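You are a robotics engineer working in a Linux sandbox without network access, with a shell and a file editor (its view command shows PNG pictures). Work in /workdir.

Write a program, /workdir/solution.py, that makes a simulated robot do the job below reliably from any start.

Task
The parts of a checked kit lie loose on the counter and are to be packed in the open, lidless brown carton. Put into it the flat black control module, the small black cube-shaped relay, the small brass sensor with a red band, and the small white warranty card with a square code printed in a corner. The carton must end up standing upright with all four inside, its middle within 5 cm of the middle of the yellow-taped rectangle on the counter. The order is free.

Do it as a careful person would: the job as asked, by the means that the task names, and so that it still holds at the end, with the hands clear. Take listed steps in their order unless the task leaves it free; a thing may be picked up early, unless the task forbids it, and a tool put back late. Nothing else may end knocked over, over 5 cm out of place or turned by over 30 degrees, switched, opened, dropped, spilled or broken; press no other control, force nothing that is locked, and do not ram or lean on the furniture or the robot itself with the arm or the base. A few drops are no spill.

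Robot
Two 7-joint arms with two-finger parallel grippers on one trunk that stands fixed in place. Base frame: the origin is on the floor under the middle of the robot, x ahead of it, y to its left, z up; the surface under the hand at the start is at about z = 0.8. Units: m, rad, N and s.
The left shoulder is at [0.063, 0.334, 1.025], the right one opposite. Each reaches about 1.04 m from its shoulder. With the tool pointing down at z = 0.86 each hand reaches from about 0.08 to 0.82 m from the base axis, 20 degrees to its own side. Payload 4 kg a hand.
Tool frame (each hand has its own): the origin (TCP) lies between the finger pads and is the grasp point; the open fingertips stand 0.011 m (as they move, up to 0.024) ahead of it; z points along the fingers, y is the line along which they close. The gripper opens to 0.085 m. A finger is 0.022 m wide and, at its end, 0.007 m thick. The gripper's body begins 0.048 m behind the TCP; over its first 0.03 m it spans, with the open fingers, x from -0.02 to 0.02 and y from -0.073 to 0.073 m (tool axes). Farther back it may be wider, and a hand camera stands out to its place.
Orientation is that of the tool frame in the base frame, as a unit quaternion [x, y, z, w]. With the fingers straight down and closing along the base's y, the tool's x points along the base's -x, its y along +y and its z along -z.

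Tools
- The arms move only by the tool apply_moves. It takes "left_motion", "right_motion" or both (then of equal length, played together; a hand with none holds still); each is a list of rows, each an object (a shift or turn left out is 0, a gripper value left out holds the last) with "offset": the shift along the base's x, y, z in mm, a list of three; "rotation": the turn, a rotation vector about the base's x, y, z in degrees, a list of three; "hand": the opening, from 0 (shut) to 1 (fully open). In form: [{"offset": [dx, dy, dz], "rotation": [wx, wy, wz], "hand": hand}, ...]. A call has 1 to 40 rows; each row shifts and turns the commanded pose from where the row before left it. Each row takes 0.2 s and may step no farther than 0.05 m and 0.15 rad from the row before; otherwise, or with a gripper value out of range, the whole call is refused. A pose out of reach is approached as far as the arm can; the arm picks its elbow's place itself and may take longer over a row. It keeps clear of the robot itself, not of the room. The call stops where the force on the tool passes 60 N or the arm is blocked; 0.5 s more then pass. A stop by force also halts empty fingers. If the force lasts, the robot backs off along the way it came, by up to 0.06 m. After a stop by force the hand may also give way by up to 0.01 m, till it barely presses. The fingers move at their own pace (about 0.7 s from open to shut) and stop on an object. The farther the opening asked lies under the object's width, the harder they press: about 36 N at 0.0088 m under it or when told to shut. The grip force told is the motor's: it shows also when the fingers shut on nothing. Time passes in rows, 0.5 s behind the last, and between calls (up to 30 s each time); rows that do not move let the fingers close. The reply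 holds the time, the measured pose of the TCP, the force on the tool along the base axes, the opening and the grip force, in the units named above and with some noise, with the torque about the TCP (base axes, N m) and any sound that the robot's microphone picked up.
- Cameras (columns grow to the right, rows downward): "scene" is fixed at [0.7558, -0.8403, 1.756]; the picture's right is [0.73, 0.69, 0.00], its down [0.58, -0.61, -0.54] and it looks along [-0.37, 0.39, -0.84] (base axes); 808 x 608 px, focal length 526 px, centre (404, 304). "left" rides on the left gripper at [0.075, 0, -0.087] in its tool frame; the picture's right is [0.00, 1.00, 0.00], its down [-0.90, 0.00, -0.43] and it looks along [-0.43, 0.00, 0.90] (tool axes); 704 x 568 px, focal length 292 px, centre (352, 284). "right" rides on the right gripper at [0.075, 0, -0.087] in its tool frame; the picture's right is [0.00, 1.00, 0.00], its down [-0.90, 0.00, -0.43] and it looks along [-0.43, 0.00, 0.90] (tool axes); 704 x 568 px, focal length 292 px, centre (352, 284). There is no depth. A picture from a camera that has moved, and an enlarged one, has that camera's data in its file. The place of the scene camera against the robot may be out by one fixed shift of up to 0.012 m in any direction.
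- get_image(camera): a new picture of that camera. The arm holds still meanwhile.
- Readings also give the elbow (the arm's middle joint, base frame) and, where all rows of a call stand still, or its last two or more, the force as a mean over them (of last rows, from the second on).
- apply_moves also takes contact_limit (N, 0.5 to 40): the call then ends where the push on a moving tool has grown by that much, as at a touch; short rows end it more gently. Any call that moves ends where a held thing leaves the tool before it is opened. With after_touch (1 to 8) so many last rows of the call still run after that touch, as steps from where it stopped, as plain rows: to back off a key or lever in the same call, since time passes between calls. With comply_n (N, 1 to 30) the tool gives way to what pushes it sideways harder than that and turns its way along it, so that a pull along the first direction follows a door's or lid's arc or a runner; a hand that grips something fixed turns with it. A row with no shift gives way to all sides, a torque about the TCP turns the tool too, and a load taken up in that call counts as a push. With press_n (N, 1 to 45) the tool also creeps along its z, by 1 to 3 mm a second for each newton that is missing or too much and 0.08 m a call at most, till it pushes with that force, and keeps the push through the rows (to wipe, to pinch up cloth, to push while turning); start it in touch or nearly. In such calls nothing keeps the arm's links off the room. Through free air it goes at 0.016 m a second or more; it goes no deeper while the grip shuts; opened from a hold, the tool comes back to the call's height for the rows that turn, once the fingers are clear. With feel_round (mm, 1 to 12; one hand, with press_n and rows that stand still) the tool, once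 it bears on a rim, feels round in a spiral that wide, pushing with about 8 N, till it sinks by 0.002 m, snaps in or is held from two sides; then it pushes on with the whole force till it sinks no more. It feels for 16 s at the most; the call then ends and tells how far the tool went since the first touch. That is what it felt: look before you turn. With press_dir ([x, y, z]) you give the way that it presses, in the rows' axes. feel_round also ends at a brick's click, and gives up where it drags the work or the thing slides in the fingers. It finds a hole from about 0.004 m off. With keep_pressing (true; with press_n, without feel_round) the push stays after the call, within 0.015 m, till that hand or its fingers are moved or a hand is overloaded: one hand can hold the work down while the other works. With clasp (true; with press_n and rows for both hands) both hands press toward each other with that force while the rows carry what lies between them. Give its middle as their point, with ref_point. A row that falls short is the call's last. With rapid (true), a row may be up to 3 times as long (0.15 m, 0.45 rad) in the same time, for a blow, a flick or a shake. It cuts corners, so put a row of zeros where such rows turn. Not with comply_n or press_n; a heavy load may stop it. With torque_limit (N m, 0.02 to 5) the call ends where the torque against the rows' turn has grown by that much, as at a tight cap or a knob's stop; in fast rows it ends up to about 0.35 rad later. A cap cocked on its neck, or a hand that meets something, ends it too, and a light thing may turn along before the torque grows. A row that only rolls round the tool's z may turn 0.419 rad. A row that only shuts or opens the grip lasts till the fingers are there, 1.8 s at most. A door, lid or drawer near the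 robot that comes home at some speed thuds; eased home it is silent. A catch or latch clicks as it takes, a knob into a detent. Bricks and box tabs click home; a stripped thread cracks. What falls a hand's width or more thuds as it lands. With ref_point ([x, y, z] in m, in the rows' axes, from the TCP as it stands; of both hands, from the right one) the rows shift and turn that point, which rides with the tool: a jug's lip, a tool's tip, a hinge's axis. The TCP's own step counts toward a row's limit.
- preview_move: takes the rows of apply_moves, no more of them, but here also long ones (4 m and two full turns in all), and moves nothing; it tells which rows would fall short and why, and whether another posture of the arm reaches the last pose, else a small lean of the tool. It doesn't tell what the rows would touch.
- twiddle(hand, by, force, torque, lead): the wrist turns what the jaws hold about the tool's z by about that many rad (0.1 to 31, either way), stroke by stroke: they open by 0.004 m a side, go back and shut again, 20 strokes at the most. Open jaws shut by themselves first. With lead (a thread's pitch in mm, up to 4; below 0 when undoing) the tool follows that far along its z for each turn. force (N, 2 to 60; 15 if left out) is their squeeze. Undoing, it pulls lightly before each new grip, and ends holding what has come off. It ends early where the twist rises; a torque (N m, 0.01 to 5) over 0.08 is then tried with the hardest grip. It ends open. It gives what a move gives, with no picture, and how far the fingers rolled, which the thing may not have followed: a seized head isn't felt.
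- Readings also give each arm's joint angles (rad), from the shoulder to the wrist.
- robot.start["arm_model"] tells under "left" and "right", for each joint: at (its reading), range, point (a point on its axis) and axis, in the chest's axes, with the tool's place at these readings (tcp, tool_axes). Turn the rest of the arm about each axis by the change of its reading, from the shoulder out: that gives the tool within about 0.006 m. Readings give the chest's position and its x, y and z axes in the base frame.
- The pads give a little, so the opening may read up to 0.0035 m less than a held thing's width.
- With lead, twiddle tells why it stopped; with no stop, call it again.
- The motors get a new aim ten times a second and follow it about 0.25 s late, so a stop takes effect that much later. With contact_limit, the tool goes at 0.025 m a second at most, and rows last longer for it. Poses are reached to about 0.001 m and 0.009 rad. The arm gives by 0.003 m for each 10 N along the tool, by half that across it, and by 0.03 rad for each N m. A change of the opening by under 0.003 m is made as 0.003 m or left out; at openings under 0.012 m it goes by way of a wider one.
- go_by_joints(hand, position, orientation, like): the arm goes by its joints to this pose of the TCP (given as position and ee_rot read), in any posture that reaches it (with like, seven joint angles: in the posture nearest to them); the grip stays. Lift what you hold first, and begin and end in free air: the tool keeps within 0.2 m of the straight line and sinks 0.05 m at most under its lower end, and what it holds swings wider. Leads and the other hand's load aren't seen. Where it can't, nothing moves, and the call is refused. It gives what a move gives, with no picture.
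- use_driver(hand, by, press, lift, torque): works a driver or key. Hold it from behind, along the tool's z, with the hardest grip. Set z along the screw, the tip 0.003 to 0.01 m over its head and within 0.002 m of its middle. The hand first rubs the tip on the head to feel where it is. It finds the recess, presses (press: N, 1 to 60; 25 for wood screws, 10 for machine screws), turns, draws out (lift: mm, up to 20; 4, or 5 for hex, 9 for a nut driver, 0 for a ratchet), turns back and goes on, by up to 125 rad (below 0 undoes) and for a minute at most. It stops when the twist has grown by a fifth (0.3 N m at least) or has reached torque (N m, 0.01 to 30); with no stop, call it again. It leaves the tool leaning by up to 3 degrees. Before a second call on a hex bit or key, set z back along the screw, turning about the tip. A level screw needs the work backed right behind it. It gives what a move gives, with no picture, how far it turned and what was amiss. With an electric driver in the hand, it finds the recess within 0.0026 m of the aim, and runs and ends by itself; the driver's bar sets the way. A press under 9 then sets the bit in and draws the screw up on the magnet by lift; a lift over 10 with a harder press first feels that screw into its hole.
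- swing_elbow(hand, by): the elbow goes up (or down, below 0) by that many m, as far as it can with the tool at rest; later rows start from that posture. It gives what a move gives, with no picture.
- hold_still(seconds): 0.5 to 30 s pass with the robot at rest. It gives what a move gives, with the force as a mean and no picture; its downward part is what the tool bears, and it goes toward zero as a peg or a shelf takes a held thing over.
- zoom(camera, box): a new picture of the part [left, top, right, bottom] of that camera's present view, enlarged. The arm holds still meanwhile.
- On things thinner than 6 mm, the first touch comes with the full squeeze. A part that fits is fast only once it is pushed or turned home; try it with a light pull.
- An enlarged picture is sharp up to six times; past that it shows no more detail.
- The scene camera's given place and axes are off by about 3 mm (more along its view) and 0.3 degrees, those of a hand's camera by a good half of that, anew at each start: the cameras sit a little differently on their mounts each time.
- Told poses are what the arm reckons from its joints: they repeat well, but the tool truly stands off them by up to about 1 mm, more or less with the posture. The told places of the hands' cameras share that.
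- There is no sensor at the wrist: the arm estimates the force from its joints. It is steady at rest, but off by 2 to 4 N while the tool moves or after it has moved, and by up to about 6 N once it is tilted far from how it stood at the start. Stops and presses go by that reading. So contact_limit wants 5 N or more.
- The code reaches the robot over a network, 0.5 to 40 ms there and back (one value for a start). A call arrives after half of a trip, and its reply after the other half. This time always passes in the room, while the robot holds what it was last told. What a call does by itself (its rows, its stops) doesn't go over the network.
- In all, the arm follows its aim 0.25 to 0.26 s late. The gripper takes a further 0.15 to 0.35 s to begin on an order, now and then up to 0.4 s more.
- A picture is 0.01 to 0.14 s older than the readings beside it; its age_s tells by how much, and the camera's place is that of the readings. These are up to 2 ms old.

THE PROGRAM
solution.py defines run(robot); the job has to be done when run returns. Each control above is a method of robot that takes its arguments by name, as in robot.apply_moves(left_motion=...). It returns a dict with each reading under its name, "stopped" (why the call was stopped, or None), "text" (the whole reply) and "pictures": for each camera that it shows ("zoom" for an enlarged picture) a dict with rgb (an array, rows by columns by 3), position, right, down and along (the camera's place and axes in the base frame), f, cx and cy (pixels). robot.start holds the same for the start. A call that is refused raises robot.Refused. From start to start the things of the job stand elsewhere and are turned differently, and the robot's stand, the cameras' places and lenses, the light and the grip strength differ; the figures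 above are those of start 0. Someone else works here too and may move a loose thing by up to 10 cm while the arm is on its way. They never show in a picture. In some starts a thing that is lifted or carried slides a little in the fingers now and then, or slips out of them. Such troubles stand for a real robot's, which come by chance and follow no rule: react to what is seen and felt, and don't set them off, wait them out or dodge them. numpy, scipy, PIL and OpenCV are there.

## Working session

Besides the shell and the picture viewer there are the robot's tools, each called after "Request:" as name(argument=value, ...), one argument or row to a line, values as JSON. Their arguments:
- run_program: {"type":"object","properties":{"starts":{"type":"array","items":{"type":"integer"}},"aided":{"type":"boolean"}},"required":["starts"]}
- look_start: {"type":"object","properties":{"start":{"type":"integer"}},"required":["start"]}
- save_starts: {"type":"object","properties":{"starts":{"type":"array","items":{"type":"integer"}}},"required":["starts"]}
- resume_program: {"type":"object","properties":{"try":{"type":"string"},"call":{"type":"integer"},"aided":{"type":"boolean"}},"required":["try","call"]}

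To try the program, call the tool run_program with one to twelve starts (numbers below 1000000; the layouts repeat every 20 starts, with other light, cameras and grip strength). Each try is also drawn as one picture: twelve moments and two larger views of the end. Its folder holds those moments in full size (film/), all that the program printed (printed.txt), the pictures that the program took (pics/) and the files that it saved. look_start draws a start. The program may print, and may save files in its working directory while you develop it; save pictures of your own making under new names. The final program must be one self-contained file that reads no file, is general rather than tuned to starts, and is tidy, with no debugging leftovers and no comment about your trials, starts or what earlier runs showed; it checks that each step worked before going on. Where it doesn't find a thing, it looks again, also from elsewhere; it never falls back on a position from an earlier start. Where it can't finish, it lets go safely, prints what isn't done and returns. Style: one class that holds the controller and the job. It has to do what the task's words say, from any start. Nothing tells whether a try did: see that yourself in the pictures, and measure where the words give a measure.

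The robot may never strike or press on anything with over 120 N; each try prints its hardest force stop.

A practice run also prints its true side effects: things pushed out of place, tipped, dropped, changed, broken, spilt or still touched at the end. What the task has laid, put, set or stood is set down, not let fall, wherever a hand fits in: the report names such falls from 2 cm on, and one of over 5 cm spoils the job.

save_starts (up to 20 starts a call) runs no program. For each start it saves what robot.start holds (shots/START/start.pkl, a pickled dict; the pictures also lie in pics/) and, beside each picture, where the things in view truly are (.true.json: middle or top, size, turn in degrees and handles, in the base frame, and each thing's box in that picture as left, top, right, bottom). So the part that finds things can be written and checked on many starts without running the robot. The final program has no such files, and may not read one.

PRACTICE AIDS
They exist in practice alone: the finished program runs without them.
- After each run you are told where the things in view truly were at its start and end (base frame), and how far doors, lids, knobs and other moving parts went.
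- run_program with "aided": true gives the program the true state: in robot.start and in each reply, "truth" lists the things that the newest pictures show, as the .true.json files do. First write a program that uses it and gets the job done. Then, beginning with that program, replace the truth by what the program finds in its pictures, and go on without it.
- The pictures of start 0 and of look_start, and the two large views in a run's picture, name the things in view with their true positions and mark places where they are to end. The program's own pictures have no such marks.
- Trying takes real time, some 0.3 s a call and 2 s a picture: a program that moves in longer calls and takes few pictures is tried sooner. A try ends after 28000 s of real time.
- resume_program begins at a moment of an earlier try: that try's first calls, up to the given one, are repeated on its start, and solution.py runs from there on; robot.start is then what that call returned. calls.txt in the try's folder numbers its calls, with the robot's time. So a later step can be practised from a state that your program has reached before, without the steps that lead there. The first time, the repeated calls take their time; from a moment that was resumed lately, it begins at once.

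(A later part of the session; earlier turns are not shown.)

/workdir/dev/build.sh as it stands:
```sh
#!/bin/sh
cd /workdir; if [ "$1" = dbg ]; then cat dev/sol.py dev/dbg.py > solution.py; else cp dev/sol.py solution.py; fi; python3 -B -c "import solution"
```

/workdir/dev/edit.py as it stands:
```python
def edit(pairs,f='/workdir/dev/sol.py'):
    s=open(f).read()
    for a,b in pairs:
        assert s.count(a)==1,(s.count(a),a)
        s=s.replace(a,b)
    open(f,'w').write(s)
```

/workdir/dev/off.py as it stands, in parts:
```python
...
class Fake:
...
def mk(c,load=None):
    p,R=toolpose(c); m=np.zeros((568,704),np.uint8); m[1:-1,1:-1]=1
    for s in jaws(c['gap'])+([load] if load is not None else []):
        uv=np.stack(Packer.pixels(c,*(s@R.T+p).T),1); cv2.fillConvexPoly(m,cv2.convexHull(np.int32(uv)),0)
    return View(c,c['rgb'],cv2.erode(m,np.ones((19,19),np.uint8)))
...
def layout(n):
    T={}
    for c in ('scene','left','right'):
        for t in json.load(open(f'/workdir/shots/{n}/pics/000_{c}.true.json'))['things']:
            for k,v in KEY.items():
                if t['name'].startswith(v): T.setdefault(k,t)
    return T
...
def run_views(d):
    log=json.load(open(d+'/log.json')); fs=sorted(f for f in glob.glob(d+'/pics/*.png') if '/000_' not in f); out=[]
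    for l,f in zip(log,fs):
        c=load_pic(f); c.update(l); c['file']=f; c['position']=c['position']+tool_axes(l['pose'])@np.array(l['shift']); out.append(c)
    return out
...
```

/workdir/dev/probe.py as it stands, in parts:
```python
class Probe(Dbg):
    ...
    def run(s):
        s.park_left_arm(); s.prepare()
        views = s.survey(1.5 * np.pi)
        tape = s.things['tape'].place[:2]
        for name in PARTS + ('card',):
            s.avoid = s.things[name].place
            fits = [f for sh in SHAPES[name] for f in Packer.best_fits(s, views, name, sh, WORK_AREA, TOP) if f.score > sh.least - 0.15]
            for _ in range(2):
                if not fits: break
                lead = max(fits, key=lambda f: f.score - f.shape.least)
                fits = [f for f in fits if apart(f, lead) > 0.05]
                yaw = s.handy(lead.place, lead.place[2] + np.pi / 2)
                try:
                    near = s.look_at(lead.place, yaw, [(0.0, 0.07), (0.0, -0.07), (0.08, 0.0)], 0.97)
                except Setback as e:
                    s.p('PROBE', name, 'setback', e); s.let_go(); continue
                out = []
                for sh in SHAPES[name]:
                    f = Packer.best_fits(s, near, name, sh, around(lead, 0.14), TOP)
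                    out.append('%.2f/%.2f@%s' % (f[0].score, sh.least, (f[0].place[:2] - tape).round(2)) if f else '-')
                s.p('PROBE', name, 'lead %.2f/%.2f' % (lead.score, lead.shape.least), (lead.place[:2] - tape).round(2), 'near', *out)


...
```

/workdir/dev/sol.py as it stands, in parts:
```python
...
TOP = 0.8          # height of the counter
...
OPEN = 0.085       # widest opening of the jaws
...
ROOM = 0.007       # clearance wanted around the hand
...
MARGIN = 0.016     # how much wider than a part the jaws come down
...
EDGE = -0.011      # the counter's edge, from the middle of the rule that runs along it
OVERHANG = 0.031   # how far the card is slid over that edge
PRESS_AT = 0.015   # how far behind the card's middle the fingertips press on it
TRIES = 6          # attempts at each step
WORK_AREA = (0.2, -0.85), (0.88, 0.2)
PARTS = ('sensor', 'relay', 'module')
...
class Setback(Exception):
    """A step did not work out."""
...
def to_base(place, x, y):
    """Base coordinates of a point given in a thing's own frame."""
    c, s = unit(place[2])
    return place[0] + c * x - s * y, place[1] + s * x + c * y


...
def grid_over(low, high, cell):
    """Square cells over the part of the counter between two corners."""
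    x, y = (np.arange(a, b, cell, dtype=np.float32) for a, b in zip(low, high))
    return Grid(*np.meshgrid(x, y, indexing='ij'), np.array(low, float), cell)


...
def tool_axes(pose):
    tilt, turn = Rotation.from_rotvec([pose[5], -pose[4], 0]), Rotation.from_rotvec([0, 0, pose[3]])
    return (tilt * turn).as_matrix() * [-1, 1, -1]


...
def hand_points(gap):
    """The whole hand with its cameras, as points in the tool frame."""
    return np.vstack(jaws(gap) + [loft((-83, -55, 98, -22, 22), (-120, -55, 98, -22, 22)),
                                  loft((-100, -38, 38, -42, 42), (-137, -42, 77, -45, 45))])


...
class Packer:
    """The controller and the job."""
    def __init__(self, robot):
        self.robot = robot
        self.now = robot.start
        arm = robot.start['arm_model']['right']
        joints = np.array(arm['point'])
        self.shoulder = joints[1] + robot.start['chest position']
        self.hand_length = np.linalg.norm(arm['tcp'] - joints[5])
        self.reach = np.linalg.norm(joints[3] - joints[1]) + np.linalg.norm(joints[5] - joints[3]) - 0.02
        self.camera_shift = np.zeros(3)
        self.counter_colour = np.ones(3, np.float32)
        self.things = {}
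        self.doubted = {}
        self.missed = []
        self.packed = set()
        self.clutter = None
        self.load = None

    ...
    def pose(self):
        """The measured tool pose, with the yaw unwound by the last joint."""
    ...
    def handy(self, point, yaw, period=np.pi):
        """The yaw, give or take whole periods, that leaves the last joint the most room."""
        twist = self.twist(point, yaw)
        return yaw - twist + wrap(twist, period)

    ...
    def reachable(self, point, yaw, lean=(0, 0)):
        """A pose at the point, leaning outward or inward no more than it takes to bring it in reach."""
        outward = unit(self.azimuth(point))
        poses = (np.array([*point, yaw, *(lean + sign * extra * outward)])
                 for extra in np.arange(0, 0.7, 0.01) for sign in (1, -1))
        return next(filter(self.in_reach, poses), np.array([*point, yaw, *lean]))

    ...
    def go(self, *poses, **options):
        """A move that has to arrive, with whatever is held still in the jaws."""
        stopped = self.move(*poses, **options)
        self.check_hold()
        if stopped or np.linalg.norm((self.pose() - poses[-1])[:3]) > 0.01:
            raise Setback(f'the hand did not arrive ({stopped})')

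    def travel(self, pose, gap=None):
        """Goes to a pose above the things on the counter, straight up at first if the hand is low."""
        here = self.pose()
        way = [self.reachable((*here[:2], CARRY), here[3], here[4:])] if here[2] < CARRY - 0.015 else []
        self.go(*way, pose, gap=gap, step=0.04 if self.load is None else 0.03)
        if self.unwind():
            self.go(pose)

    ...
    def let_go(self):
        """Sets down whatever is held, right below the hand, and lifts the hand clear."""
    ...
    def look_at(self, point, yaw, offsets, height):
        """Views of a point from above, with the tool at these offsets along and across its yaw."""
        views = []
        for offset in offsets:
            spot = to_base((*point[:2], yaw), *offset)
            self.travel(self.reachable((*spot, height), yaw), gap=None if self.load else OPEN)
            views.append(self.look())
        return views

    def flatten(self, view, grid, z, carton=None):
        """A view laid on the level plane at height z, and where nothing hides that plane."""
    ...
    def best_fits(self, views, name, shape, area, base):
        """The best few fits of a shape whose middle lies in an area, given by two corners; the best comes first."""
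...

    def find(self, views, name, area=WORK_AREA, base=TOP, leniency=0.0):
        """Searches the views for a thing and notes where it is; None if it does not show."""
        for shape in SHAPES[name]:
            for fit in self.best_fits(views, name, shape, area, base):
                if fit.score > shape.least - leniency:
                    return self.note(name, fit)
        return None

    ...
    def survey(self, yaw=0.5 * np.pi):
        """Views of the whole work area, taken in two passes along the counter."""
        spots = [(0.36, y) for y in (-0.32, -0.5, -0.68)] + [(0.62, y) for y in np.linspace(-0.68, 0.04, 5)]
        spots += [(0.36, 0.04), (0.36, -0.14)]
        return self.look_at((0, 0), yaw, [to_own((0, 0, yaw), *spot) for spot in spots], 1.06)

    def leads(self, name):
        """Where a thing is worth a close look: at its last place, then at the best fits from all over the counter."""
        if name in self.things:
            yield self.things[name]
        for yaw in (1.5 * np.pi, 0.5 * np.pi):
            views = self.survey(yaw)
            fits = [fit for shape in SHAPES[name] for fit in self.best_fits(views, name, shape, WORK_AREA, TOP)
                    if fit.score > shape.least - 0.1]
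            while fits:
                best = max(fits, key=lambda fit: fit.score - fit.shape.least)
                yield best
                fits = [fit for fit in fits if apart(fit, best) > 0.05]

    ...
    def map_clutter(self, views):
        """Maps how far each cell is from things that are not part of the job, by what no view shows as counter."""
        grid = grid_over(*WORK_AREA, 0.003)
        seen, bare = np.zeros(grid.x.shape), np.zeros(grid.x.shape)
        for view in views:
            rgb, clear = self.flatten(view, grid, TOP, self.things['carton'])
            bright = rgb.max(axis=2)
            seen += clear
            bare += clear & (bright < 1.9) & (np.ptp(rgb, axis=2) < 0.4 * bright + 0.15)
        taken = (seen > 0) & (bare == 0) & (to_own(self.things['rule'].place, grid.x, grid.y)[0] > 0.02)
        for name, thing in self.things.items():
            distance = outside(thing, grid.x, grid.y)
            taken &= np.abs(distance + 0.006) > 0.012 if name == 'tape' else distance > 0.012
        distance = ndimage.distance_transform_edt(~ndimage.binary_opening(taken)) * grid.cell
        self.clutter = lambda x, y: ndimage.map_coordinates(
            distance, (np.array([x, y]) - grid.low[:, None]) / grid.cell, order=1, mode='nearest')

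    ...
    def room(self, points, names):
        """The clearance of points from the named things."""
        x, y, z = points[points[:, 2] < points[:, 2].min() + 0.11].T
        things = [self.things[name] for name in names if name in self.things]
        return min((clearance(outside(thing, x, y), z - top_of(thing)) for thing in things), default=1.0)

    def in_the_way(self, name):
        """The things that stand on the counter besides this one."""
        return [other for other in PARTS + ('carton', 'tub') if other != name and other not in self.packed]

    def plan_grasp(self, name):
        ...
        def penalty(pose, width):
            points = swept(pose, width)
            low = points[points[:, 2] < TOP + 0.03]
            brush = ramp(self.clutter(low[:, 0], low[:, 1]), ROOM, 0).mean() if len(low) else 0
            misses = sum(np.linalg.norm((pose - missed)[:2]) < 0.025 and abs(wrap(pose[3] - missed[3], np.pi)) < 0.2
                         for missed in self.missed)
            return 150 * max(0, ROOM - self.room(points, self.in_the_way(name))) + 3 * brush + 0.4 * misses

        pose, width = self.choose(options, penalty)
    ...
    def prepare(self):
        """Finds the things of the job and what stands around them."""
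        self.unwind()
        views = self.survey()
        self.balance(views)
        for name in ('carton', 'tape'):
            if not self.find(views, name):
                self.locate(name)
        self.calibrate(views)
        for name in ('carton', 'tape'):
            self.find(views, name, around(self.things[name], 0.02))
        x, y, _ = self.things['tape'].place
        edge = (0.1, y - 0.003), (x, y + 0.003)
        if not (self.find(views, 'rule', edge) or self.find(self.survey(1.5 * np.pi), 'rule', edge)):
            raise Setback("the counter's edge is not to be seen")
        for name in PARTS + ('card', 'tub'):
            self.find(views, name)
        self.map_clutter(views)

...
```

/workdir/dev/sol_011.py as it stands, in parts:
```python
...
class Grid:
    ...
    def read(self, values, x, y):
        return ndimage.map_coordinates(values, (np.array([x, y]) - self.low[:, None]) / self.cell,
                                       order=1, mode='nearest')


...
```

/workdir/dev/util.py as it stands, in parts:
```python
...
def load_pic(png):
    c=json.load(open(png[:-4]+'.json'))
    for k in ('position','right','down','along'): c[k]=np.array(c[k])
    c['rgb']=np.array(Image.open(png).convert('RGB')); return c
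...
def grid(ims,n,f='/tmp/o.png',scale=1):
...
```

```bash
cd /workdir; dev/build.sh; for s in 209 217 215 204; do echo == $s; grep -E "PROBE|calibr|v10|STOP" runs/014_start$s/dbg.txt | cut -c1-150; done
```

```text
== 209
 31.4 #10 fit carton 0 v10 b0.800 e(-0.6 3.1 0.1) 0.85
 31.4 #10 fit tape 0 v10 b0.800 e(-0.6 1.8 0.0) 0.93
 49.8 #12 calibrated [ 0.57  -1.062  3.516]
 49.8 #12 fit carton 0 v10 b0.800 e(-0.5 1.7 0.4) 0.94
 49.8 #12 fit tape 0 v10 b0.800 e(-0.0 1.3 -0.1) 0.99
 49.8 #12 fit rule 0 v10 b0.800 [ 0.254 -0.661 -0.001] 0.97
 49.8 #12 fit sensor 0 v10 b0.800 e(-0.2 3.3 -0.0) 0.76
 49.8 #12 fit relay 0 v10 b0.800 e(-1.1 1.4 0.7) 0.75
 49.8 #12 fit module 0 v10 b0.800 e(-0.9 0.8 -0.4) 0.90
 49.8 #12 fit card 0 v10 b0.800 e(-0.1 0.7 0.2) 0.83
 49.8 #12 fit tub 0 v10 b0.800 [ 0.74  -0.598 -0.02 ] 0.88
 91.7 #23 STOP stopped in row 6 (right hand): the arm was blocked (hand on something outside); the commanded pose is now the measured one err [ 0.    
 91.7 #23 PROBE sensor setback the hand did not arrive (stopped in row 6 (right hand): the arm was blocked (hand on something outside); the commanded 
 99.8 #26 PROBE sensor lead 0.51/0.58 [-0.24  0.28] near 0.52/0.58@[-0.25  0.28]
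111.2 #29 PROBE relay lead 0.53/0.58 [-0.36  0.76] near 0.47/0.58@[-0.31  0.87] 0.33/0.53@[-0.38  0.69]
118.4 #32 PROBE relay lead 0.40/0.53 [-0.01  0.55] near 0.35/0.58@[0.04 0.51] 0.38/0.53@[-0.02  0.55]
131.4 #35 PROBE module lead 0.55/0.58 [0.26 0.31] near 0.39/0.58@[0.14 0.19] 0.54/0.70@[0.29 0.21] 0.52/0.70@[0.29 0.22]
134.4 #35 STOP stopped in row 9 (right hand): the arm was blocked; the commanded pose is now the measured one err [ 0.316 -0.408  0.005 -2.411  0.288 
134.4 #35 PROBE module setback the hand did not arrive (stopped in row 9 (right hand): the arm was blocked; the commanded pose is now the measured one
136.1 #35 STOP stopped in row 3 (right hand): the arm was blocked (hand on something outside); the commanded pose is now the measured one err [ 0.001 
147.2 #38 PROBE card lead 0.55/0.62 [-0.21  0.86] near 0.48/0.62@[-0.26  0.91]
157.4 #41 PROBE card lead 0.55/0.62 [ 0.   -0.15] near 0.54/0.62@[ 0.   -0.25]
== 217
 38.8 #10 fit carton 0 v10 b0.800 e(2.1 1.7 -0.5) 0.92
 38.8 #10 fit tape 0 v10 b0.800 e(1.9 0.2 -0.1) 0.96
 57.2 #12 calibrated [ 1.116  1.522 -0.413]
 57.2 #12 fit carton 0 v10 b0.800 e(1.0 0.5 -0.2) 0.92
 57.2 #12 fit tape 0 v10 b0.800 e(0.6 -0.9 -0.1) 0.95
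 57.2 #12 fit rule 0 v10 b0.800 [ 0.254 -0.662  0.   ] 0.97
 57.2 #12 fit sensor 0 v10 b0.800 e(0.1 -0.7 -8.2) 0.67
 57.2 #12 fit relay 0 v10 b0.800 e(0.3 -0.7 -1.2) 0.84
 57.2 #12 fit module 0 v10 b0.800 e(0.2 -0.8 -0.1) 0.86
 57.2 #12 fit card 0 v10 b0.800 e(0.4 -1.2 0.2) 0.88
 57.2 #12 fit tub 0 v10 b0.800 [ 0.741 -0.601 -0.014] 0.88
 98.7 #23 STOP stopped in row 6 (right hand): the arm was blocked (hand on something outside); the commanded pose is now the measured one err [ 0.001 
 98.7 #23 PROBE sensor setback the hand did not arrive (stopped in row 6 (right hand): the arm was blocked (hand on something outside); the commanded 
107.2 #26 PROBE sensor lead 0.47/0.58 [-0.21  0.12] near 0.45/0.58@[-0.23  0.12]
119.8 #29 PROBE relay lead 0.53/0.58 [-0.36  0.8 ] near 0.46/0.58@[-0.31  0.87] 0.34/0.53@[-0.38  0.68]
130.7 #32 PROBE relay lead 0.49/0.58 [-0.36  0.61] near 0.38/0.58@[-0.41  0.75] 0.36/0.53@[-0.38  0.74]
144.8 #35 PROBE module lead 0.55/0.58 [0.26 0.31] near 0.39/0.58@[0.14 0.19] 0.51/0.70@[0.29 0.21] 0.58/0.70@[0.29 0.22]
147.7 #35 STOP stopped in row 9 (right hand): the arm was blocked; the commanded pose is now the measured one err [ 0.323 -0.455  0.007 -2.552  0.289 
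147.7 #35 PROBE module setback the hand did not arrive (stopped in row 9 (right hand): the arm was blocked; the commanded pose is now the measured one
161.2 #38 PROBE card lead 0.53/0.62 [-0.21  0.86] near 0.50/0.62@[-0.31  0.95]
171.8 #41 PROBE card lead 0.53/0.62 [0.26 0.19] near 0.47/0.62@[0.13 0.05]
== 215
 28.7 #10 fit carton 0 v10 b0.800 e(-3.5 1.0 -0.5) 0.77
 28.7 #10 fit tape 0 v10 b0.800 e(-3.9 1.6 -0.1) 0.87
 47.4 #12 calibrated [ 2.014 -3.512 -3.799]
 47.4 #12 fit carton 0 v10 b0.800 e(0.6 -0.7 -0.2) 0.85
 47.4 #12 fit tape 0 v10 b0.800 e(0.6 -0.9 -0.1) 0.98
 47.4 #12 fit rule 0 v10 b0.800 [ 0.354 -0.563  0.003] 0.80
 47.4 #12 fit sensor 0 v10 b0.800 e(1.4 -0.2 -0.7) 0.75
 47.4 #12 fit relay 0 v10 b0.800 e(0.4 -0.6 -0.3) 0.75
 47.4 #12 fit module 0 v10 b0.800 e(1.2 -0.4 0.5) 0.82
 47.4 #12 fit card 0 v10 b0.800 e(0.6 -1.0 0.2) 0.90
 47.4 #12 fit tub 0 v10 b0.800 [ 0.841 -0.501  0.033] 0.88
 89.0 #25 PROBE sensor lead 0.47/0.58 [-0.22  0.11] near 0.46/0.58@[-0.22  0.11]
 96.1 #28 PROBE sensor lead 0.47/0.58 [-0.34  0.3 ] near 0.51/0.58@[-0.34  0.3 ]
107.6 #31 PROBE relay lead 0.39/0.53 [-0.02  0.55] near 0.32/0.58@[0.02 0.48] 0.39/0.53@[-0.02  0.55]
115.4 #34 PROBE relay lead 0.38/0.53 [0.05 0.42] near 0.41/0.58@[0.04 0.5 ] 0.45/0.53@[-0.    0.52]
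127.5 #37 PROBE module lead 0.49/0.58 [-0.44  0.62] near 0.36/0.58@[-0.3   0.76] 0.38/0.70@[-0.47  0.59] 0.42/0.70@[-0.31  0.48]
131.2 #38 STOP None err [-0.001 -0.03  -0.001 -0.003  0.004 -0.002] at [ 0.308  0.233  0.969  3.134  0.004 -0.002] gap 0.0853 F [-0.3, 1.8, -1.5] [1.1
131.2 #38 PROBE module setback the hand did not arrive (None)
143.8 #41 PROBE card lead 0.52/0.62 [ 0.   -0.25] near 0.52/0.62@[ 0.   -0.25]
== 204
 31.8 #10 fit carton 0 v10 b0.800 e(-1.1 0.1 0.1) 0.79
 31.8 #10 fit tape 0 v10 b0.800 e(-2.2 -1.9 -0.1) 0.88
 50.3 #12 calibrated [-1.884 -2.616  5.462]
 50.3 #12 fit carton 0 v10 b0.800 e(0.3 0.4 0.1) 0.87
 50.3 #12 fit tape 0 v10 b0.800 e(-1.3 -0.2 -0.1) 0.98
 50.3 #12 fit rule 0 v10 b0.800 [ 0.302 -0.611 -0.002] 0.98
 50.3 #12 fit sensor 0 v10 b0.800 e(-1.5 -0.1 0.0) 0.81
 50.3 #12 fit relay 0 v10 b0.800 e(-0.3 -0.4 0.3) 0.80
 50.3 #12 fit module 0 v10 b0.800 e(-0.7 0.3 0.5) 0.83
 50.3 #12 fit card 0 v10 b0.800 e(-1.1 0.1 0.2) 0.96
 50.3 #12 fit tub 0 v10 b0.800 [ 0.789 -0.551 -0.235] 0.90
 91.2 #25 PROBE sensor lead 0.50/0.58 [-0.17  0.27] near 0.50/0.58@[-0.14  0.31]
 99.2 #28 PROBE sensor lead 0.43/0.58 [0.01 0.27] near 0.47/0.58@[0.02 0.27]
108.8 #29 STOP stopped in row 6 (right hand): the arm was blocked (hand on something outside); the commanded pose is now the measured one err [ 0.005 
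108.8 #29 PROBE relay setback the hand did not arrive (stopped in row 6 (right hand): the arm was blocked (hand on something outside); the commanded p
117.5 #32 PROBE relay lead 0.39/0.53 [-0.32  0.46] near 0.37/0.58@[-0.37  0.59] 0.38/0.53@[-0.32  0.46]
129.4 #35 PROBE module lead 0.64/0.58 [-0.38  0.71] near 0.40/0.58@[-0.27  0.78] 0.40/0.70@[-0.25  0.81] 0.44/0.70@[-0.27  0.79]
135.1 #38 PROBE module lead 0.62/0.58 [-0.38  0.8 ] near 0.42/0.58@[-0.27  0.76] 0.44/0.70@[-0.28  0.81] 0.48/0.70@[-0.29  0.93]
145.5 #41 PROBE card lead 0.51/0.62 [-0.38  0.8 ] near 0.55/0.62@[-0.28  0.86]
155.9 #44 PROBE card lead 0.51/0.62 [ 0.   -0.15] near 0.56/0.62@[ 0.   -0.25]
```

```bash
cd /workdir; for s in 209 217 215 204; do echo == $s; grep -E "STOP" runs/014_start$s/dbg.txt | cut -c1-330; done; python3 - <<'EOF'
import json
for s in (209,204):
    L=json.load(open(f'/workdir/runs/014_start{s}/log.json'))
    for i,l in enumerate(L):
        if i>=22: print(s,i,round(l['time'],1),[round(x,2) for x in l['pose']])
EOF
```

```text
== 209
 91.7 #23 STOP stopped in row 6 (right hand): the arm was blocked (hand on something outside); the commanded pose is now the measured one err [ 0.    -0.079  0.007  0.067  0.013 -0.071] at [ 0.859 -0.284  0.977  3.115  0.448  0.   ] gap 0.0852 F [0.0, -2.7, -0.5] 
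134.4 #35 STOP stopped in row 9 (right hand): the arm was blocked; the commanded pose is now the measured one err [ 0.316 -0.408  0.005 -2.411  0.288 -0.035] at [ 0.769 -0.215  0.975  2.294  0.288 -0.035] gap 0.0855 F [-15.5, 34.6, -2.4] 
136.1 #35 STOP stopped in row 3 (right hand): the arm was blocked (hand on something outside); the commanded pose is now the measured one err [ 0.001 -0.004 -0.003  0.028  0.026 -0.059] at [ 0.77  -0.219  0.977  2.322  0.314 -0.095] gap 0.0852 F [-2.6, -1.6, 0.1] 
== 217
 98.7 #23 STOP stopped in row 6 (right hand): the arm was blocked (hand on something outside); the commanded pose is now the measured one err [ 0.001 -0.079  0.007  0.054  0.016 -0.07 ] at [ 0.859 -0.285  0.977  3.101  0.431 -0.005] gap 0.0851 F [0.3, 0.0, -0.6] 
147.7 #35 STOP stopped in row 9 (right hand): the arm was blocked; the commanded pose is now the measured one err [ 0.323 -0.455  0.007 -2.552  0.289 -0.055] at [ 0.776 -0.264  0.977  2.154  0.289 -0.055] gap 0.0843 F [-0.4, -2.6, -1.0] 
== 215
131.2 #38 STOP None err [-0.001 -0.03  -0.001 -0.003  0.004 -0.002] at [ 0.308  0.233  0.969  3.134  0.004 -0.002] gap 0.0853 F [-0.3, 1.8, -1.5] [1.148, 0.806, -0.016, 0.881, 0.014, 1.454, -1.169]
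== 204
108.8 #29 STOP stopped in row 6 (right hand): the arm was blocked (hand on something outside); the commanded pose is now the measured one err [ 0.005 -0.083  0.004  0.028  0.019 -0.078] at [ 0.881 -0.233  0.974  3.214  0.536  0.04 ] gap 0.084 F [0.8, -4.6, -2.5] 
209 22 89.9 [0.85, -0.34, 0.97, 3.05, 0.37, -0.01]
209 23 96.4 [0.38, -0.44, 0.97, 3.54, 0.0, 0.0]
209 24 98.2 [0.33, -0.32, 0.97, 3.54, 0.0, 0.0]
209 25 99.8 [0.28, -0.41, 0.97, 3.54, 0.0, 0.0]
209 26 107.8 [0.31, 0.11, 0.97, 4.75, 0.0, -0.01]
209 27 109.6 [0.17, 0.1, 0.97, 4.76, -0.0, -0.0]
209 28 111.2 [0.24, 0.03, 0.97, 4.75, 0.01, 0.0]
209 29 115.0 [0.61, -0.17, 0.97, 3.53, -0.0, 0.0]
209 30 116.8 [0.55, -0.04, 0.97, 3.53, 0.01, 0.0]
209 31 118.4 [0.51, -0.14, 0.97, 3.53, -0.0, 0.0]
209 32 128.0 [0.79, -0.35, 0.97, 1.57, 0.18, 0.0]
209 33 129.8 [0.93, -0.35, 0.97, 1.56, 0.63, -0.01]
209 34 131.4 [0.86, -0.27, 0.97, 1.57, 0.4, 0.04]
209 35 143.1 [0.46, 0.2, 0.97, 4.68, -0.0, -0.01]
209 36 145.6 [0.32, 0.2, 0.97, 4.69, 0.0, 0.0]
209 37 147.2 [0.39, 0.12, 0.97, 4.7, 0.0, 0.0]
209 38 154.0 [0.53, -0.81, 0.97, 1.58, -0.0, -0.0]
209 39 155.8 [0.67, -0.81, 0.97, 1.58, 0.26, -0.2]
209 40 157.4 [0.59, -0.73, 0.97, 1.58, 0.0, -0.0]
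204 22 87.8 [0.53, -0.37, 0.97, 4.18, 0.0, 0.01]
204 23 89.6 [0.41, -0.3, 0.97, 4.18, 0.0, -0.01]
204 24 91.2 [0.43, -0.4, 0.97, 4.19, -0.0, -0.0]
204 25 95.7 [0.6, -0.38, 0.97, 2.33, -0.0, 0.0]
204 26 97.5 [0.7, -0.29, 0.97, 2.32, 0.0, -0.0]
204 27 99.2 [0.6, -0.28, 0.97, 2.33, -0.0, 0.0]
204 28 106.9 [0.88, -0.29, 0.97, 3.18, 0.49, 0.03]
204 29 114.1 [0.39, -0.16, 0.97, 4.48, -0.0, -0.0]
204 30 115.9 [0.25, -0.13, 0.97, 4.48, -0.0, -0.0]
204 31 117.5 [0.3, -0.23, 0.97, 4.49, 0.0, 0.01]
204 32 126.0 [0.26, 0.03, 0.97, 3.15, -0.0, -0.0]
204 33 127.8 [0.26, 0.17, 0.97, 3.14, 0.0, 0.0]
204 34 129.4 [0.18, 0.1, 0.97, 3.14, 0.0, 0.0]
204 35 131.7 [0.26, 0.12, 0.97, 3.14, -0.0, -0.0]
204 36 133.5 [0.26, 0.26, 0.97, 3.14, -0.0, -0.0]
204 37 135.1 [0.18, 0.19, 0.97, 3.14, -0.0, 0.0]
204 38 142.1 [0.34, 0.19, 0.97, 4.72, -0.0, 0.0]
204 39 143.9 [0.2, 0.18, 0.97, 4.72, -0.0, 0.0]
204 40 145.5 [0.27, 0.1, 0.97, 4.71, 0.0, -0.0]
204 41 152.5 [0.58, -0.76, 0.97, 1.57, 0.01, -0.0]
204 42 154.3 [0.72, -0.76, 0.97, 1.57, 0.3, -0.2]
204 43 155.9 [0.65, -0.68, 0.97, 1.57, 0.04, -0.02]
```

View /workdir/runs/014_start209/film.png

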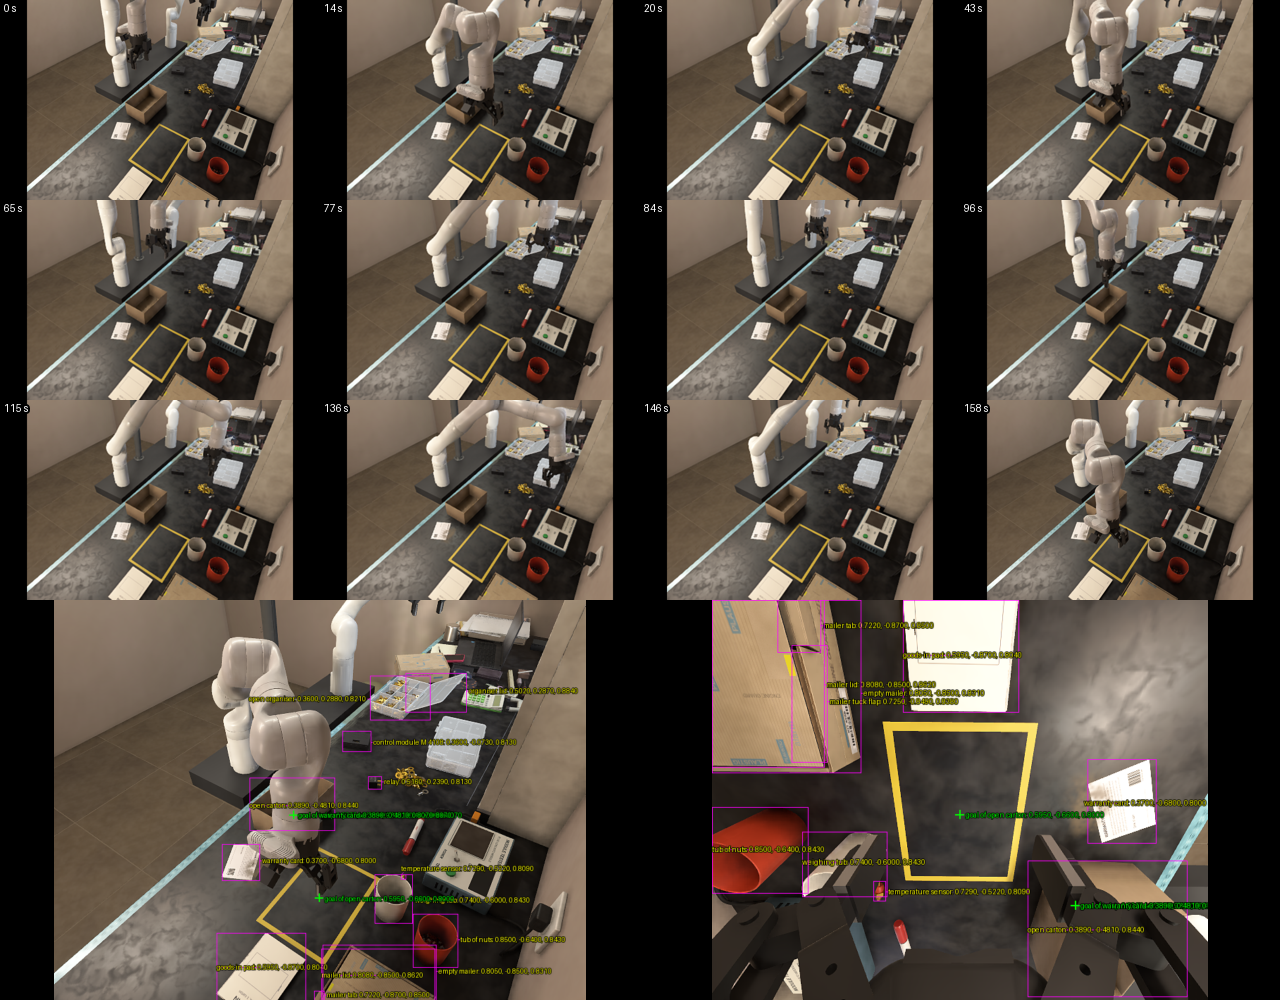

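```bash
cd /workdir; cat > /tmp/f.py <<'EOF'
exec(open('/workdir/dev/off.py').read())
R=run_views('/workdir/runs/014_start209')
ims=[R[i]['rgb'] for i in (22,33,34)]
ims.append(load_pic('/workdir/shots/15/pics/000_scene.png')['rgb'])
grid(ims,2)
for n in range(20):
    c=load_pic(f'/workdir/shots/{n}/pics/000_scene.png'); print(n,c['position'].round(2),c['along'].round(2),layout(n)['tape']['top'][:2])
EOF
python3 /tmp/f.py
```

```text
0 [ 0.76 -0.84  1.76] [-0.37  0.39 -0.84] [0.595, -0.61]
1 [ 0.81 -1.01  1.56] [-0.35  0.63 -0.69] [0.645, -0.56]
2 [-0.21 -0.73  1.63] [ 0.68  0.33 -0.66] [0.595, -0.61]
3 [ 0.51 -1.11  1.59] [ 0.02  0.73 -0.69] [0.695, -0.61]
4 [ 0.81 -0.85  1.74] [-0.33  0.44 -0.84] [0.645, -0.61]
5 [ 0.19 -1.01  1.6 ] [ 0.39  0.61 -0.69] [0.695, -0.61]
6 [-0.02 -0.85  1.69] [ 0.47  0.49 -0.74] [0.595, -0.61]
7 [-0.03 -1.05  1.49] [ 0.52  0.66 -0.54] [0.595, -0.61]
8 [ 0.78 -0.9   1.7 ] [-0.27  0.54 -0.8 ] [0.695, -0.56]
9 [-0.11 -0.89  1.58] [ 0.6   0.45 -0.66] [0.595, -0.66]
10 [ 0.7  -0.98  1.67] [-0.31  0.54 -0.78] [0.595, -0.61]
11 [ 0.77 -0.84  1.77] [-0.3   0.43 -0.85] [0.645, -0.61]
12 [ 0.26 -1.15  2.01] [ 0.17  0.57 -0.8 ] [0.645, -0.61]
13 [-0.08 -0.79  1.68] [ 0.56  0.39 -0.73] [0.595, -0.61]
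14 [ 0.81 -0.94  1.73] [-0.34  0.47 -0.81] [0.645, -0.66]
15 [-0.32 -0.89  1.85] [ 0.63  0.43 -0.65] [0.695, -0.56]
16 [-0.11 -0.91  1.55] [ 0.61  0.47 -0.64] [0.595, -0.61]
17 [ 0.67 -1.05  1.65] [-0.26  0.59 -0.76] [0.595, -0.66]
18 [ 0.17 -1.12  1.49] [ 0.33  0.73 -0.6 ] [0.645, -0.61]
19 [ 0.04 -1.39  1.68] [ 0.41  0.72 -0.56] [0.695, -0.66]
```

View /tmp/o.png

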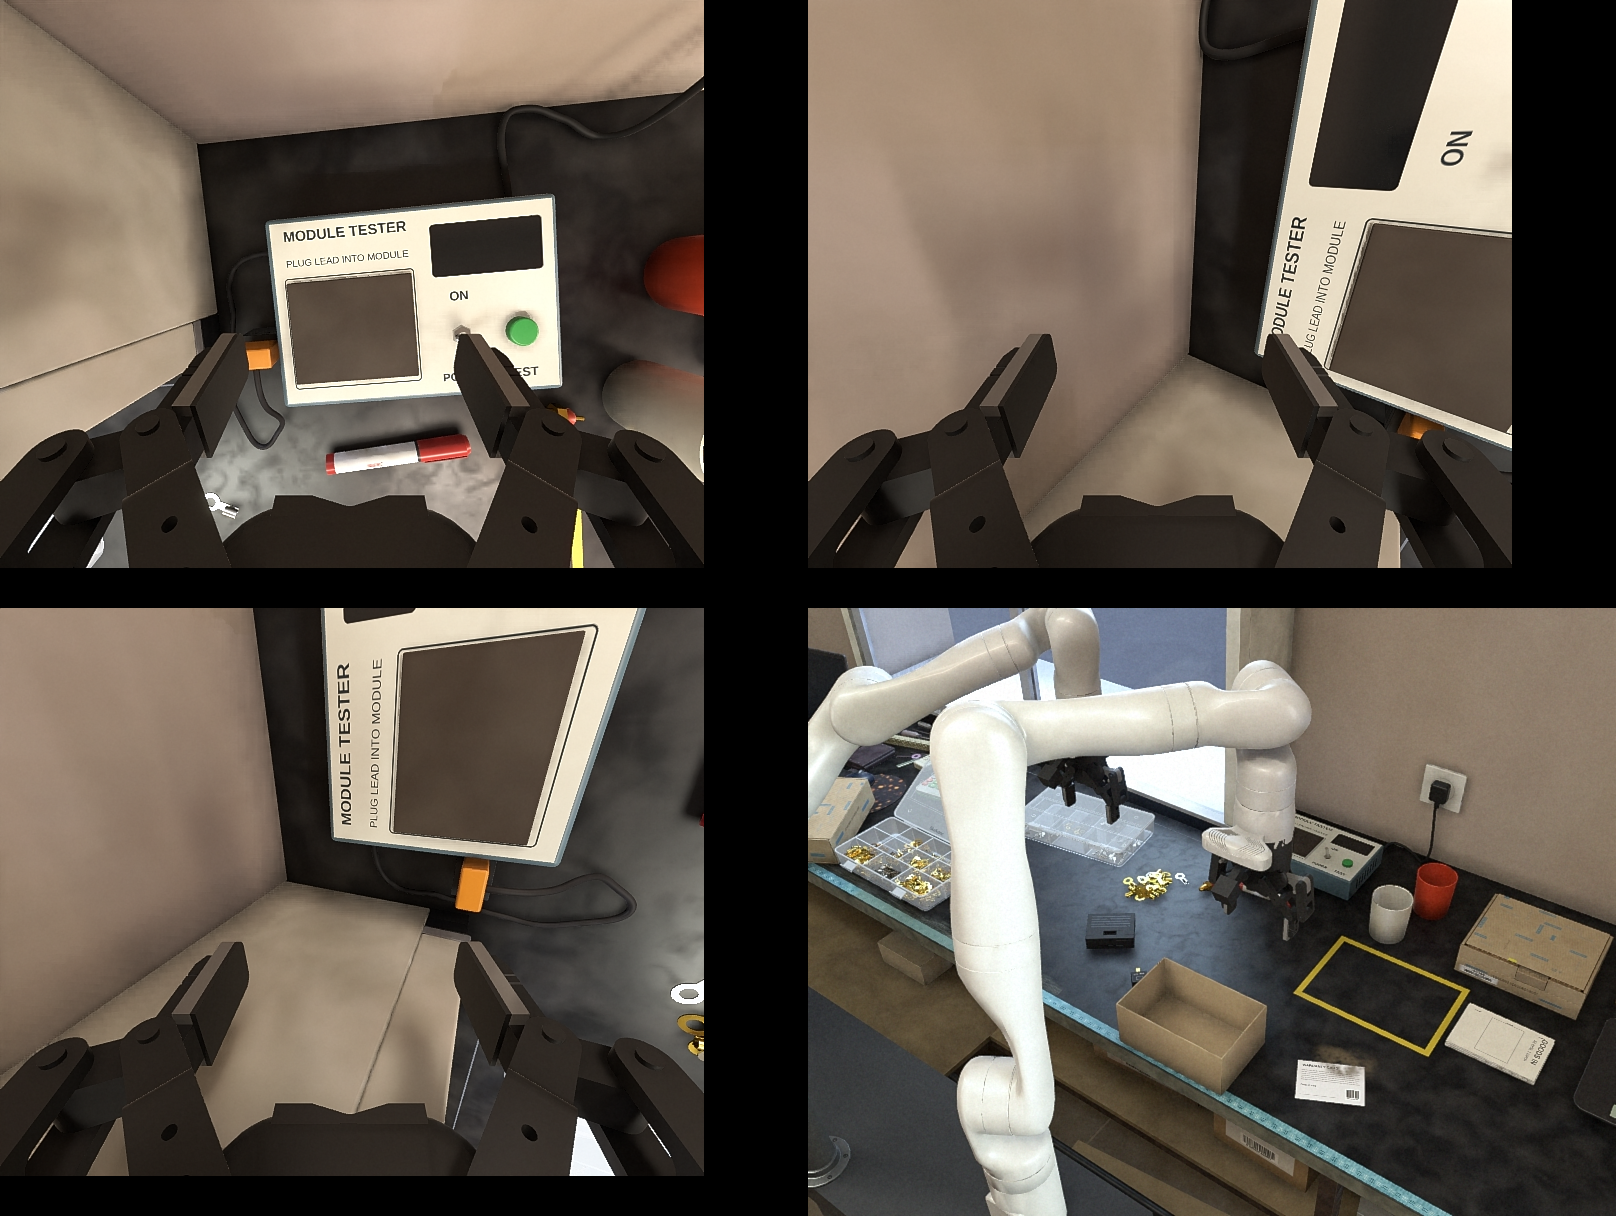

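```bash
cd /workdir; cat > /tmp/g.py <<'EOF'
exec(open('/workdir/dev/off.py').read())
R=run_views('/workdir/runs/014_start209'); tape=np.array([0.595,-0.66])
def ground(c,u,v,z=TOP):
    d=c['along']+(u-c['cx'])/c['f']*c['right']+(v-c['cy'])/c['f']*c['down']; return (c['position']+d*(z-c['position'][2])/d[2])[:2]-tape
for u,v in ((287,273),(430,300),(422,323),(470,330)): print(ground(R[34],u,v))
for u,v in ((198,143),(216,315),(194,323)): print(ground(R[22],u,v))
p=Packer(Fake(9)); g=grid_over((0.55,-0.45),(1.05,0.15),0.001); ims=[]
for i in (3,4,5,6,7,15,16,17,18,29,30):
    rgb,cl=p.flatten(mk(R[i]),g,TOP); im=np.ascontiguousarray((rgb*cl[...,None])[::-1,::-1]).astype(np.uint8)
    for x in (0.1,0.2,0.3): cv2.line(im,(0,int((1.05-tape[0]-x)*1000)),(600,int((1.05-tape[0]-x)*1000)),(255,0,0),1)
    for y in (0.4,0.5): cv2.line(im,(int((0.15-tape[1]-y)*1000),0),(int((0.15-tape[1]-y)*1000),500),(0,255,0),1)
    ims.append(im)
grid([ims[k] for k in (2,3,4,7,8,10)],3,scale=0.8)
EOF
python3 /tmp/g.py
```

```text
[0.413 0.453]
[0.254 0.452]
[0.259 0.48 ]
[0.215 0.476]
[0.415 0.451]
[0.252 0.454]
[0.246 0.476]
```

View /tmp/o.png

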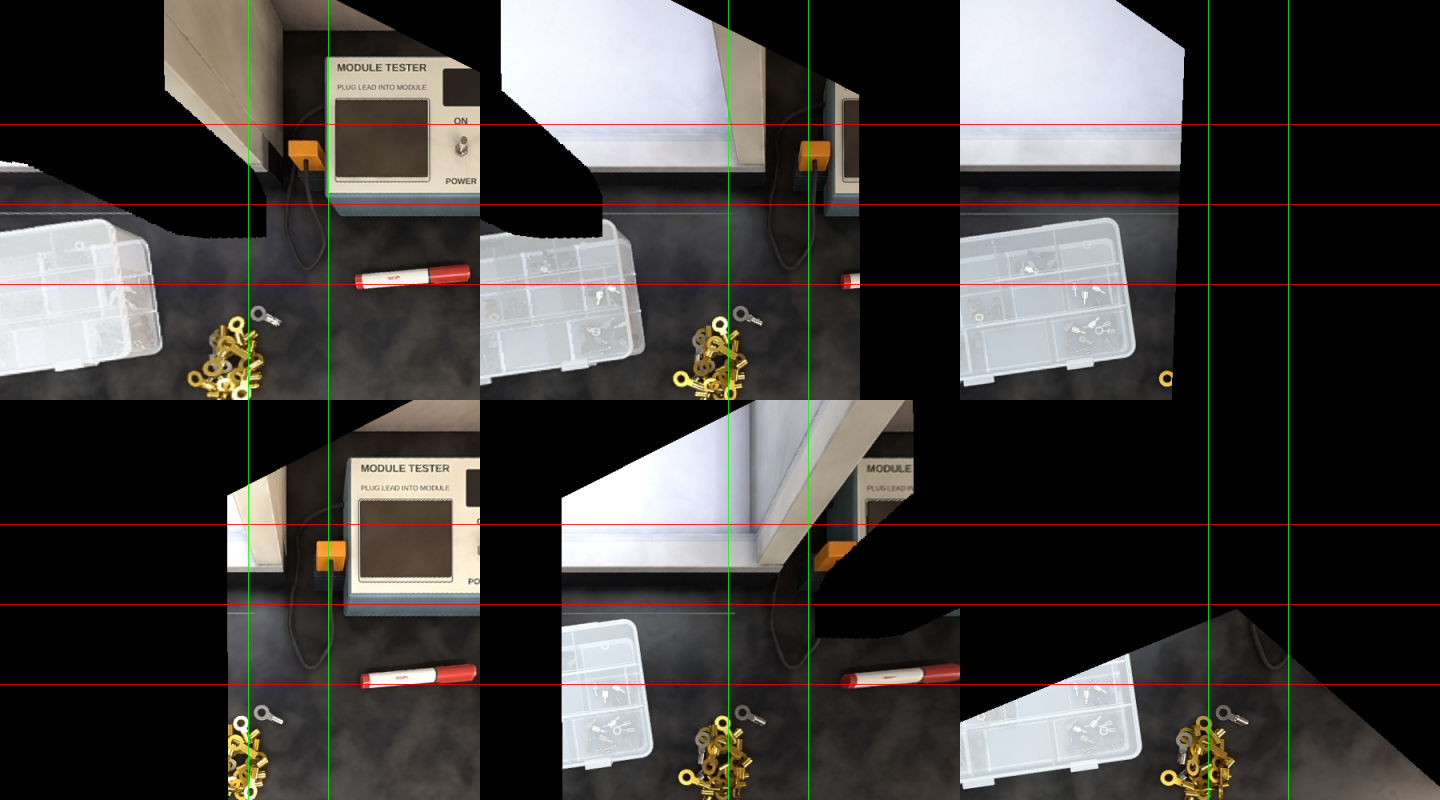

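```bash
cd /workdir; cat > /tmp/e.py <<'EOF'
exec(open('/workdir/dev/edit.py').read())
edit([
("""OVERHANG = 0.031 ""","""DEPTH = 0.55       # how far from that edge the counter is clear of the wall and the window frame
OVERHANG = 0.031 """),
("# how far the card is slid over that edge","# how far the card is slid over the edge"),
("WORK_AREA = (0.2, -0.85), (0.88, 0.2)","WORK_AREA = (0.2, -0.85), (0.85, 0.2)"),
("""        self.things = {}
""","""        self.area = np.array(WORK_AREA)
        self.things = {}
"""),
('''        """Views of a point from above, with the tool at these offsets along and across its yaw."""
        views = []
        for offset in offsets:
            spot = to_base((*point[:2], yaw), *offset)
            self.travel(self.reachable((*spot, height), yaw), gap=None if self.load else OPEN)
''','''        """Views of a point from above, with the tool at these offsets along and across its yaw, short of the wall."""
        views = []
        for offset in offsets:
            x, y = to_base((*point[:2], yaw), *offset)
            x = min(x, self.area[1, 0] - 0.105)
            self.travel(self.reachable((x, y, height), yaw), gap=None if self.load else OPEN)
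'''),
("def find(self, views, name, area=WORK_AREA, base=TOP, leniency=0.0):","def find(self, views, name, area=None, base=TOP, leniency=0.0):"),
("for fit in self.best_fits(views, name, shape, area, base):","for fit in self.best_fits(views, name, shape, area or self.area, base):"),
("self.best_fits(views, name, shape, WORK_AREA, TOP)","self.best_fits(views, name, shape, self.area, TOP)"),
("grid = grid_over(*WORK_AREA, 0.003)","grid = grid_over(self.area[0], self.area[1] + 0.1, 0.003)"),
("""            return 150 * max(0, ROOM - self.room(points, self.in_the_way(name))) + 3 * brush + 0.4 * misses
""","""            cramped = max(0, ROOM - self.room(points, self.in_the_way(name)))
            return 150 * cramped + 20 * max(0, points[:, 0].max() - self.area[1, 0]) + 3 * brush + 0.4 * misses
"""),
("""        edge = (0.1, y - 0.003), (x, y + 0.003)
        if not (self.find(views, 'rule', edge) or self.find(self.survey(1.5 * np.pi), 'rule', edge)):
            raise Setback("the counter's edge is not to be seen")
""","""        strip = (0.1, y - 0.003), (x, y + 0.003)
        rule = self.find(views, 'rule', strip) or self.find(self.survey(1.5 * np.pi), 'rule', strip)
        if not rule:
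            raise Setback("the counter's edge is not to be seen")
        self.area[:, 0] = rule.place[0] + EDGE + [-0.01, DEPTH]
"""),
])
EOF
python3 /tmp/e.py; python3 -c "
import numpy as np
print(np.float64(0.25)+0.1+[-0.01,0.55])"; awk 'length>120' dev/sol.py; cat dev/sab2.py; sed -i 's/sh, WORK_AREA, TOP/sh, s.area, TOP/' dev/probe.py
```

```text
[0.34 0.9 ]


class Sab(Dbg):
    """stands the carton close to parts; drops the relay"""
    def __init__(s, robot):
        super().__init__(robot)
        s.n = Counter()

    def pack_part(s, name):
        if name in ('module', 'sensor') and not s.n[name]:
            s.n[name] += 1
            c = s.things['carton']; P = points_of(s.things[name])
            O = np.vstack([points_of(s.things[o]) for o in s.in_the_way('carton') + ['card'] if o != name])
            best = None
            for dx, dy in product(np.arange(-0.25, 0.25, 0.004), repeat=2):
                if best is not None and np.hypot(dx, dy) > best[0]: continue
                m = c._replace(place=c.place + [dx, dy, 0])
                if not 0.006 < outside(m, P[::7, 0], P[::7, 1]).min() < 0.012: continue
                x, y, _ = points_of(m)[::5].T
                if outside(m, O[:, 0], O[:, 1]).min() > 0.02 and s.clutter(x, y).min() > 0.015 and to_own(s.things['rule'].place, x, y)[0].min() > -0.01:
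                    best = np.hypot(dx, dy), m.place
            s.p('SAB hem', name, best)
            if best:
                s.carry_carton(best[1])
                return
        super().pack_part(name)

    def plan_grasp(s, name):
        r = super().plan_grasp(name); s.p('PLAN', name, r); return r

    def spot_away_from(s, name):
        r = super().spot_away_from(name); s.p('SPOT', name, s.things['carton'].place, r); return r

    def put_in_carton(s):
        name = s.load.name
        if name == 'relay' and not s.n[name]:
            s.n[name] += 1
            p = s.pose()
            d = unit(p[3]) * (1 if unit(p[3]) @ unit(s.things[name].place[2] + np.pi / 2) < 0 else -1)
            p[4:] = -d * 1.0
            s.move(p)
            s.grip(OPEN)
            s.p('SAB dropped', name, s.pose())
            s.grip(0)
            s.check_hold()
        super().put_in_carton()

    def locate(s, name):
        try:
            return super().locate(name)
        finally:
            if name in s.T: s.p('TRUE', name, {k: v for k, v in s.T[name].items() if k in ('centre', 'tilt', 'yaw')})


def run(robot):
    d = Sab(robot)
    try:
        d.run()
    finally:
        _json.dump(d.log, open('log.json', 'w'))
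```

```bash
cd /workdir; cat > dev/sab3.py <<'EOF'


class Sab(Dbg):
    """close looks at the far limit; puts a part next to the window and forgets it"""
    def __init__(s, robot):
        super().__init__(robot)
        s.n = Counter()

    def prepare(s):
        super().prepare()
        tape = s.things['tape'].place
        for dy, a in ((0.45, 0.0), (0.52, 0.8), (0.6, -1.4), (0.45, 1.5)):
            pt = np.r_[s.area[1, 0], tape[1] + dy]
            s.look_at(pt, s.handy(pt, a), [(0.0, 0.07), (0.0, -0.07), (0.08, 0.0)], 0.97)
        s.p('LIMIT looks done')
        s.victim = 'relay' if tape[1] < -0.64 else 'sensor'

    def plan_grasp(s, name):
        r = super().plan_grasp(name)
        s.p('PLAN', name, r, 'xmax rel %.3f' % ((hand_points(r[1] + MARGIN) @ tool_axes(r[0]).T + r[0][:3])[:, 0].max() - s.things['tape'].place[0]))
        return r

    def put_in_carton(s):
        name = s.load.name
        if name == s.victim and not s.n[name]:
            s.n[name] += 1
            old = s.things[name]; tape = s.things['tape'].place
            pt = tape[:2] + [0.14, 0.5]
            yaw = np.pi / 2 if s.pose()[3] < np.pi else 1.5 * np.pi
            s.travel(s.reachable((pt[0] - 0.1, pt[1], 0.96), yaw))
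            low = s.reachable((*pt, 0.83), yaw)
            s.go(s.reachable((*pt, 0.95), yaw, low[4:]))
            s.let_go()
            s.things[name] = old._replace(place=np.r_[tape[0] - 0.1, tape[1], 0])
            raise Setback('SAB moved ' + name)
        super().put_in_carton()


def run(robot):
    d = Sab(robot)
    try:
        d.run()
    finally:
        _json.dump(d.log, open('log.json', 'w'))
EOF
cat dev/sol.py dev/dbg.py dev/sab3.py > solution.py; python3 -B -c "import solution"
```

```text
(no output)
```

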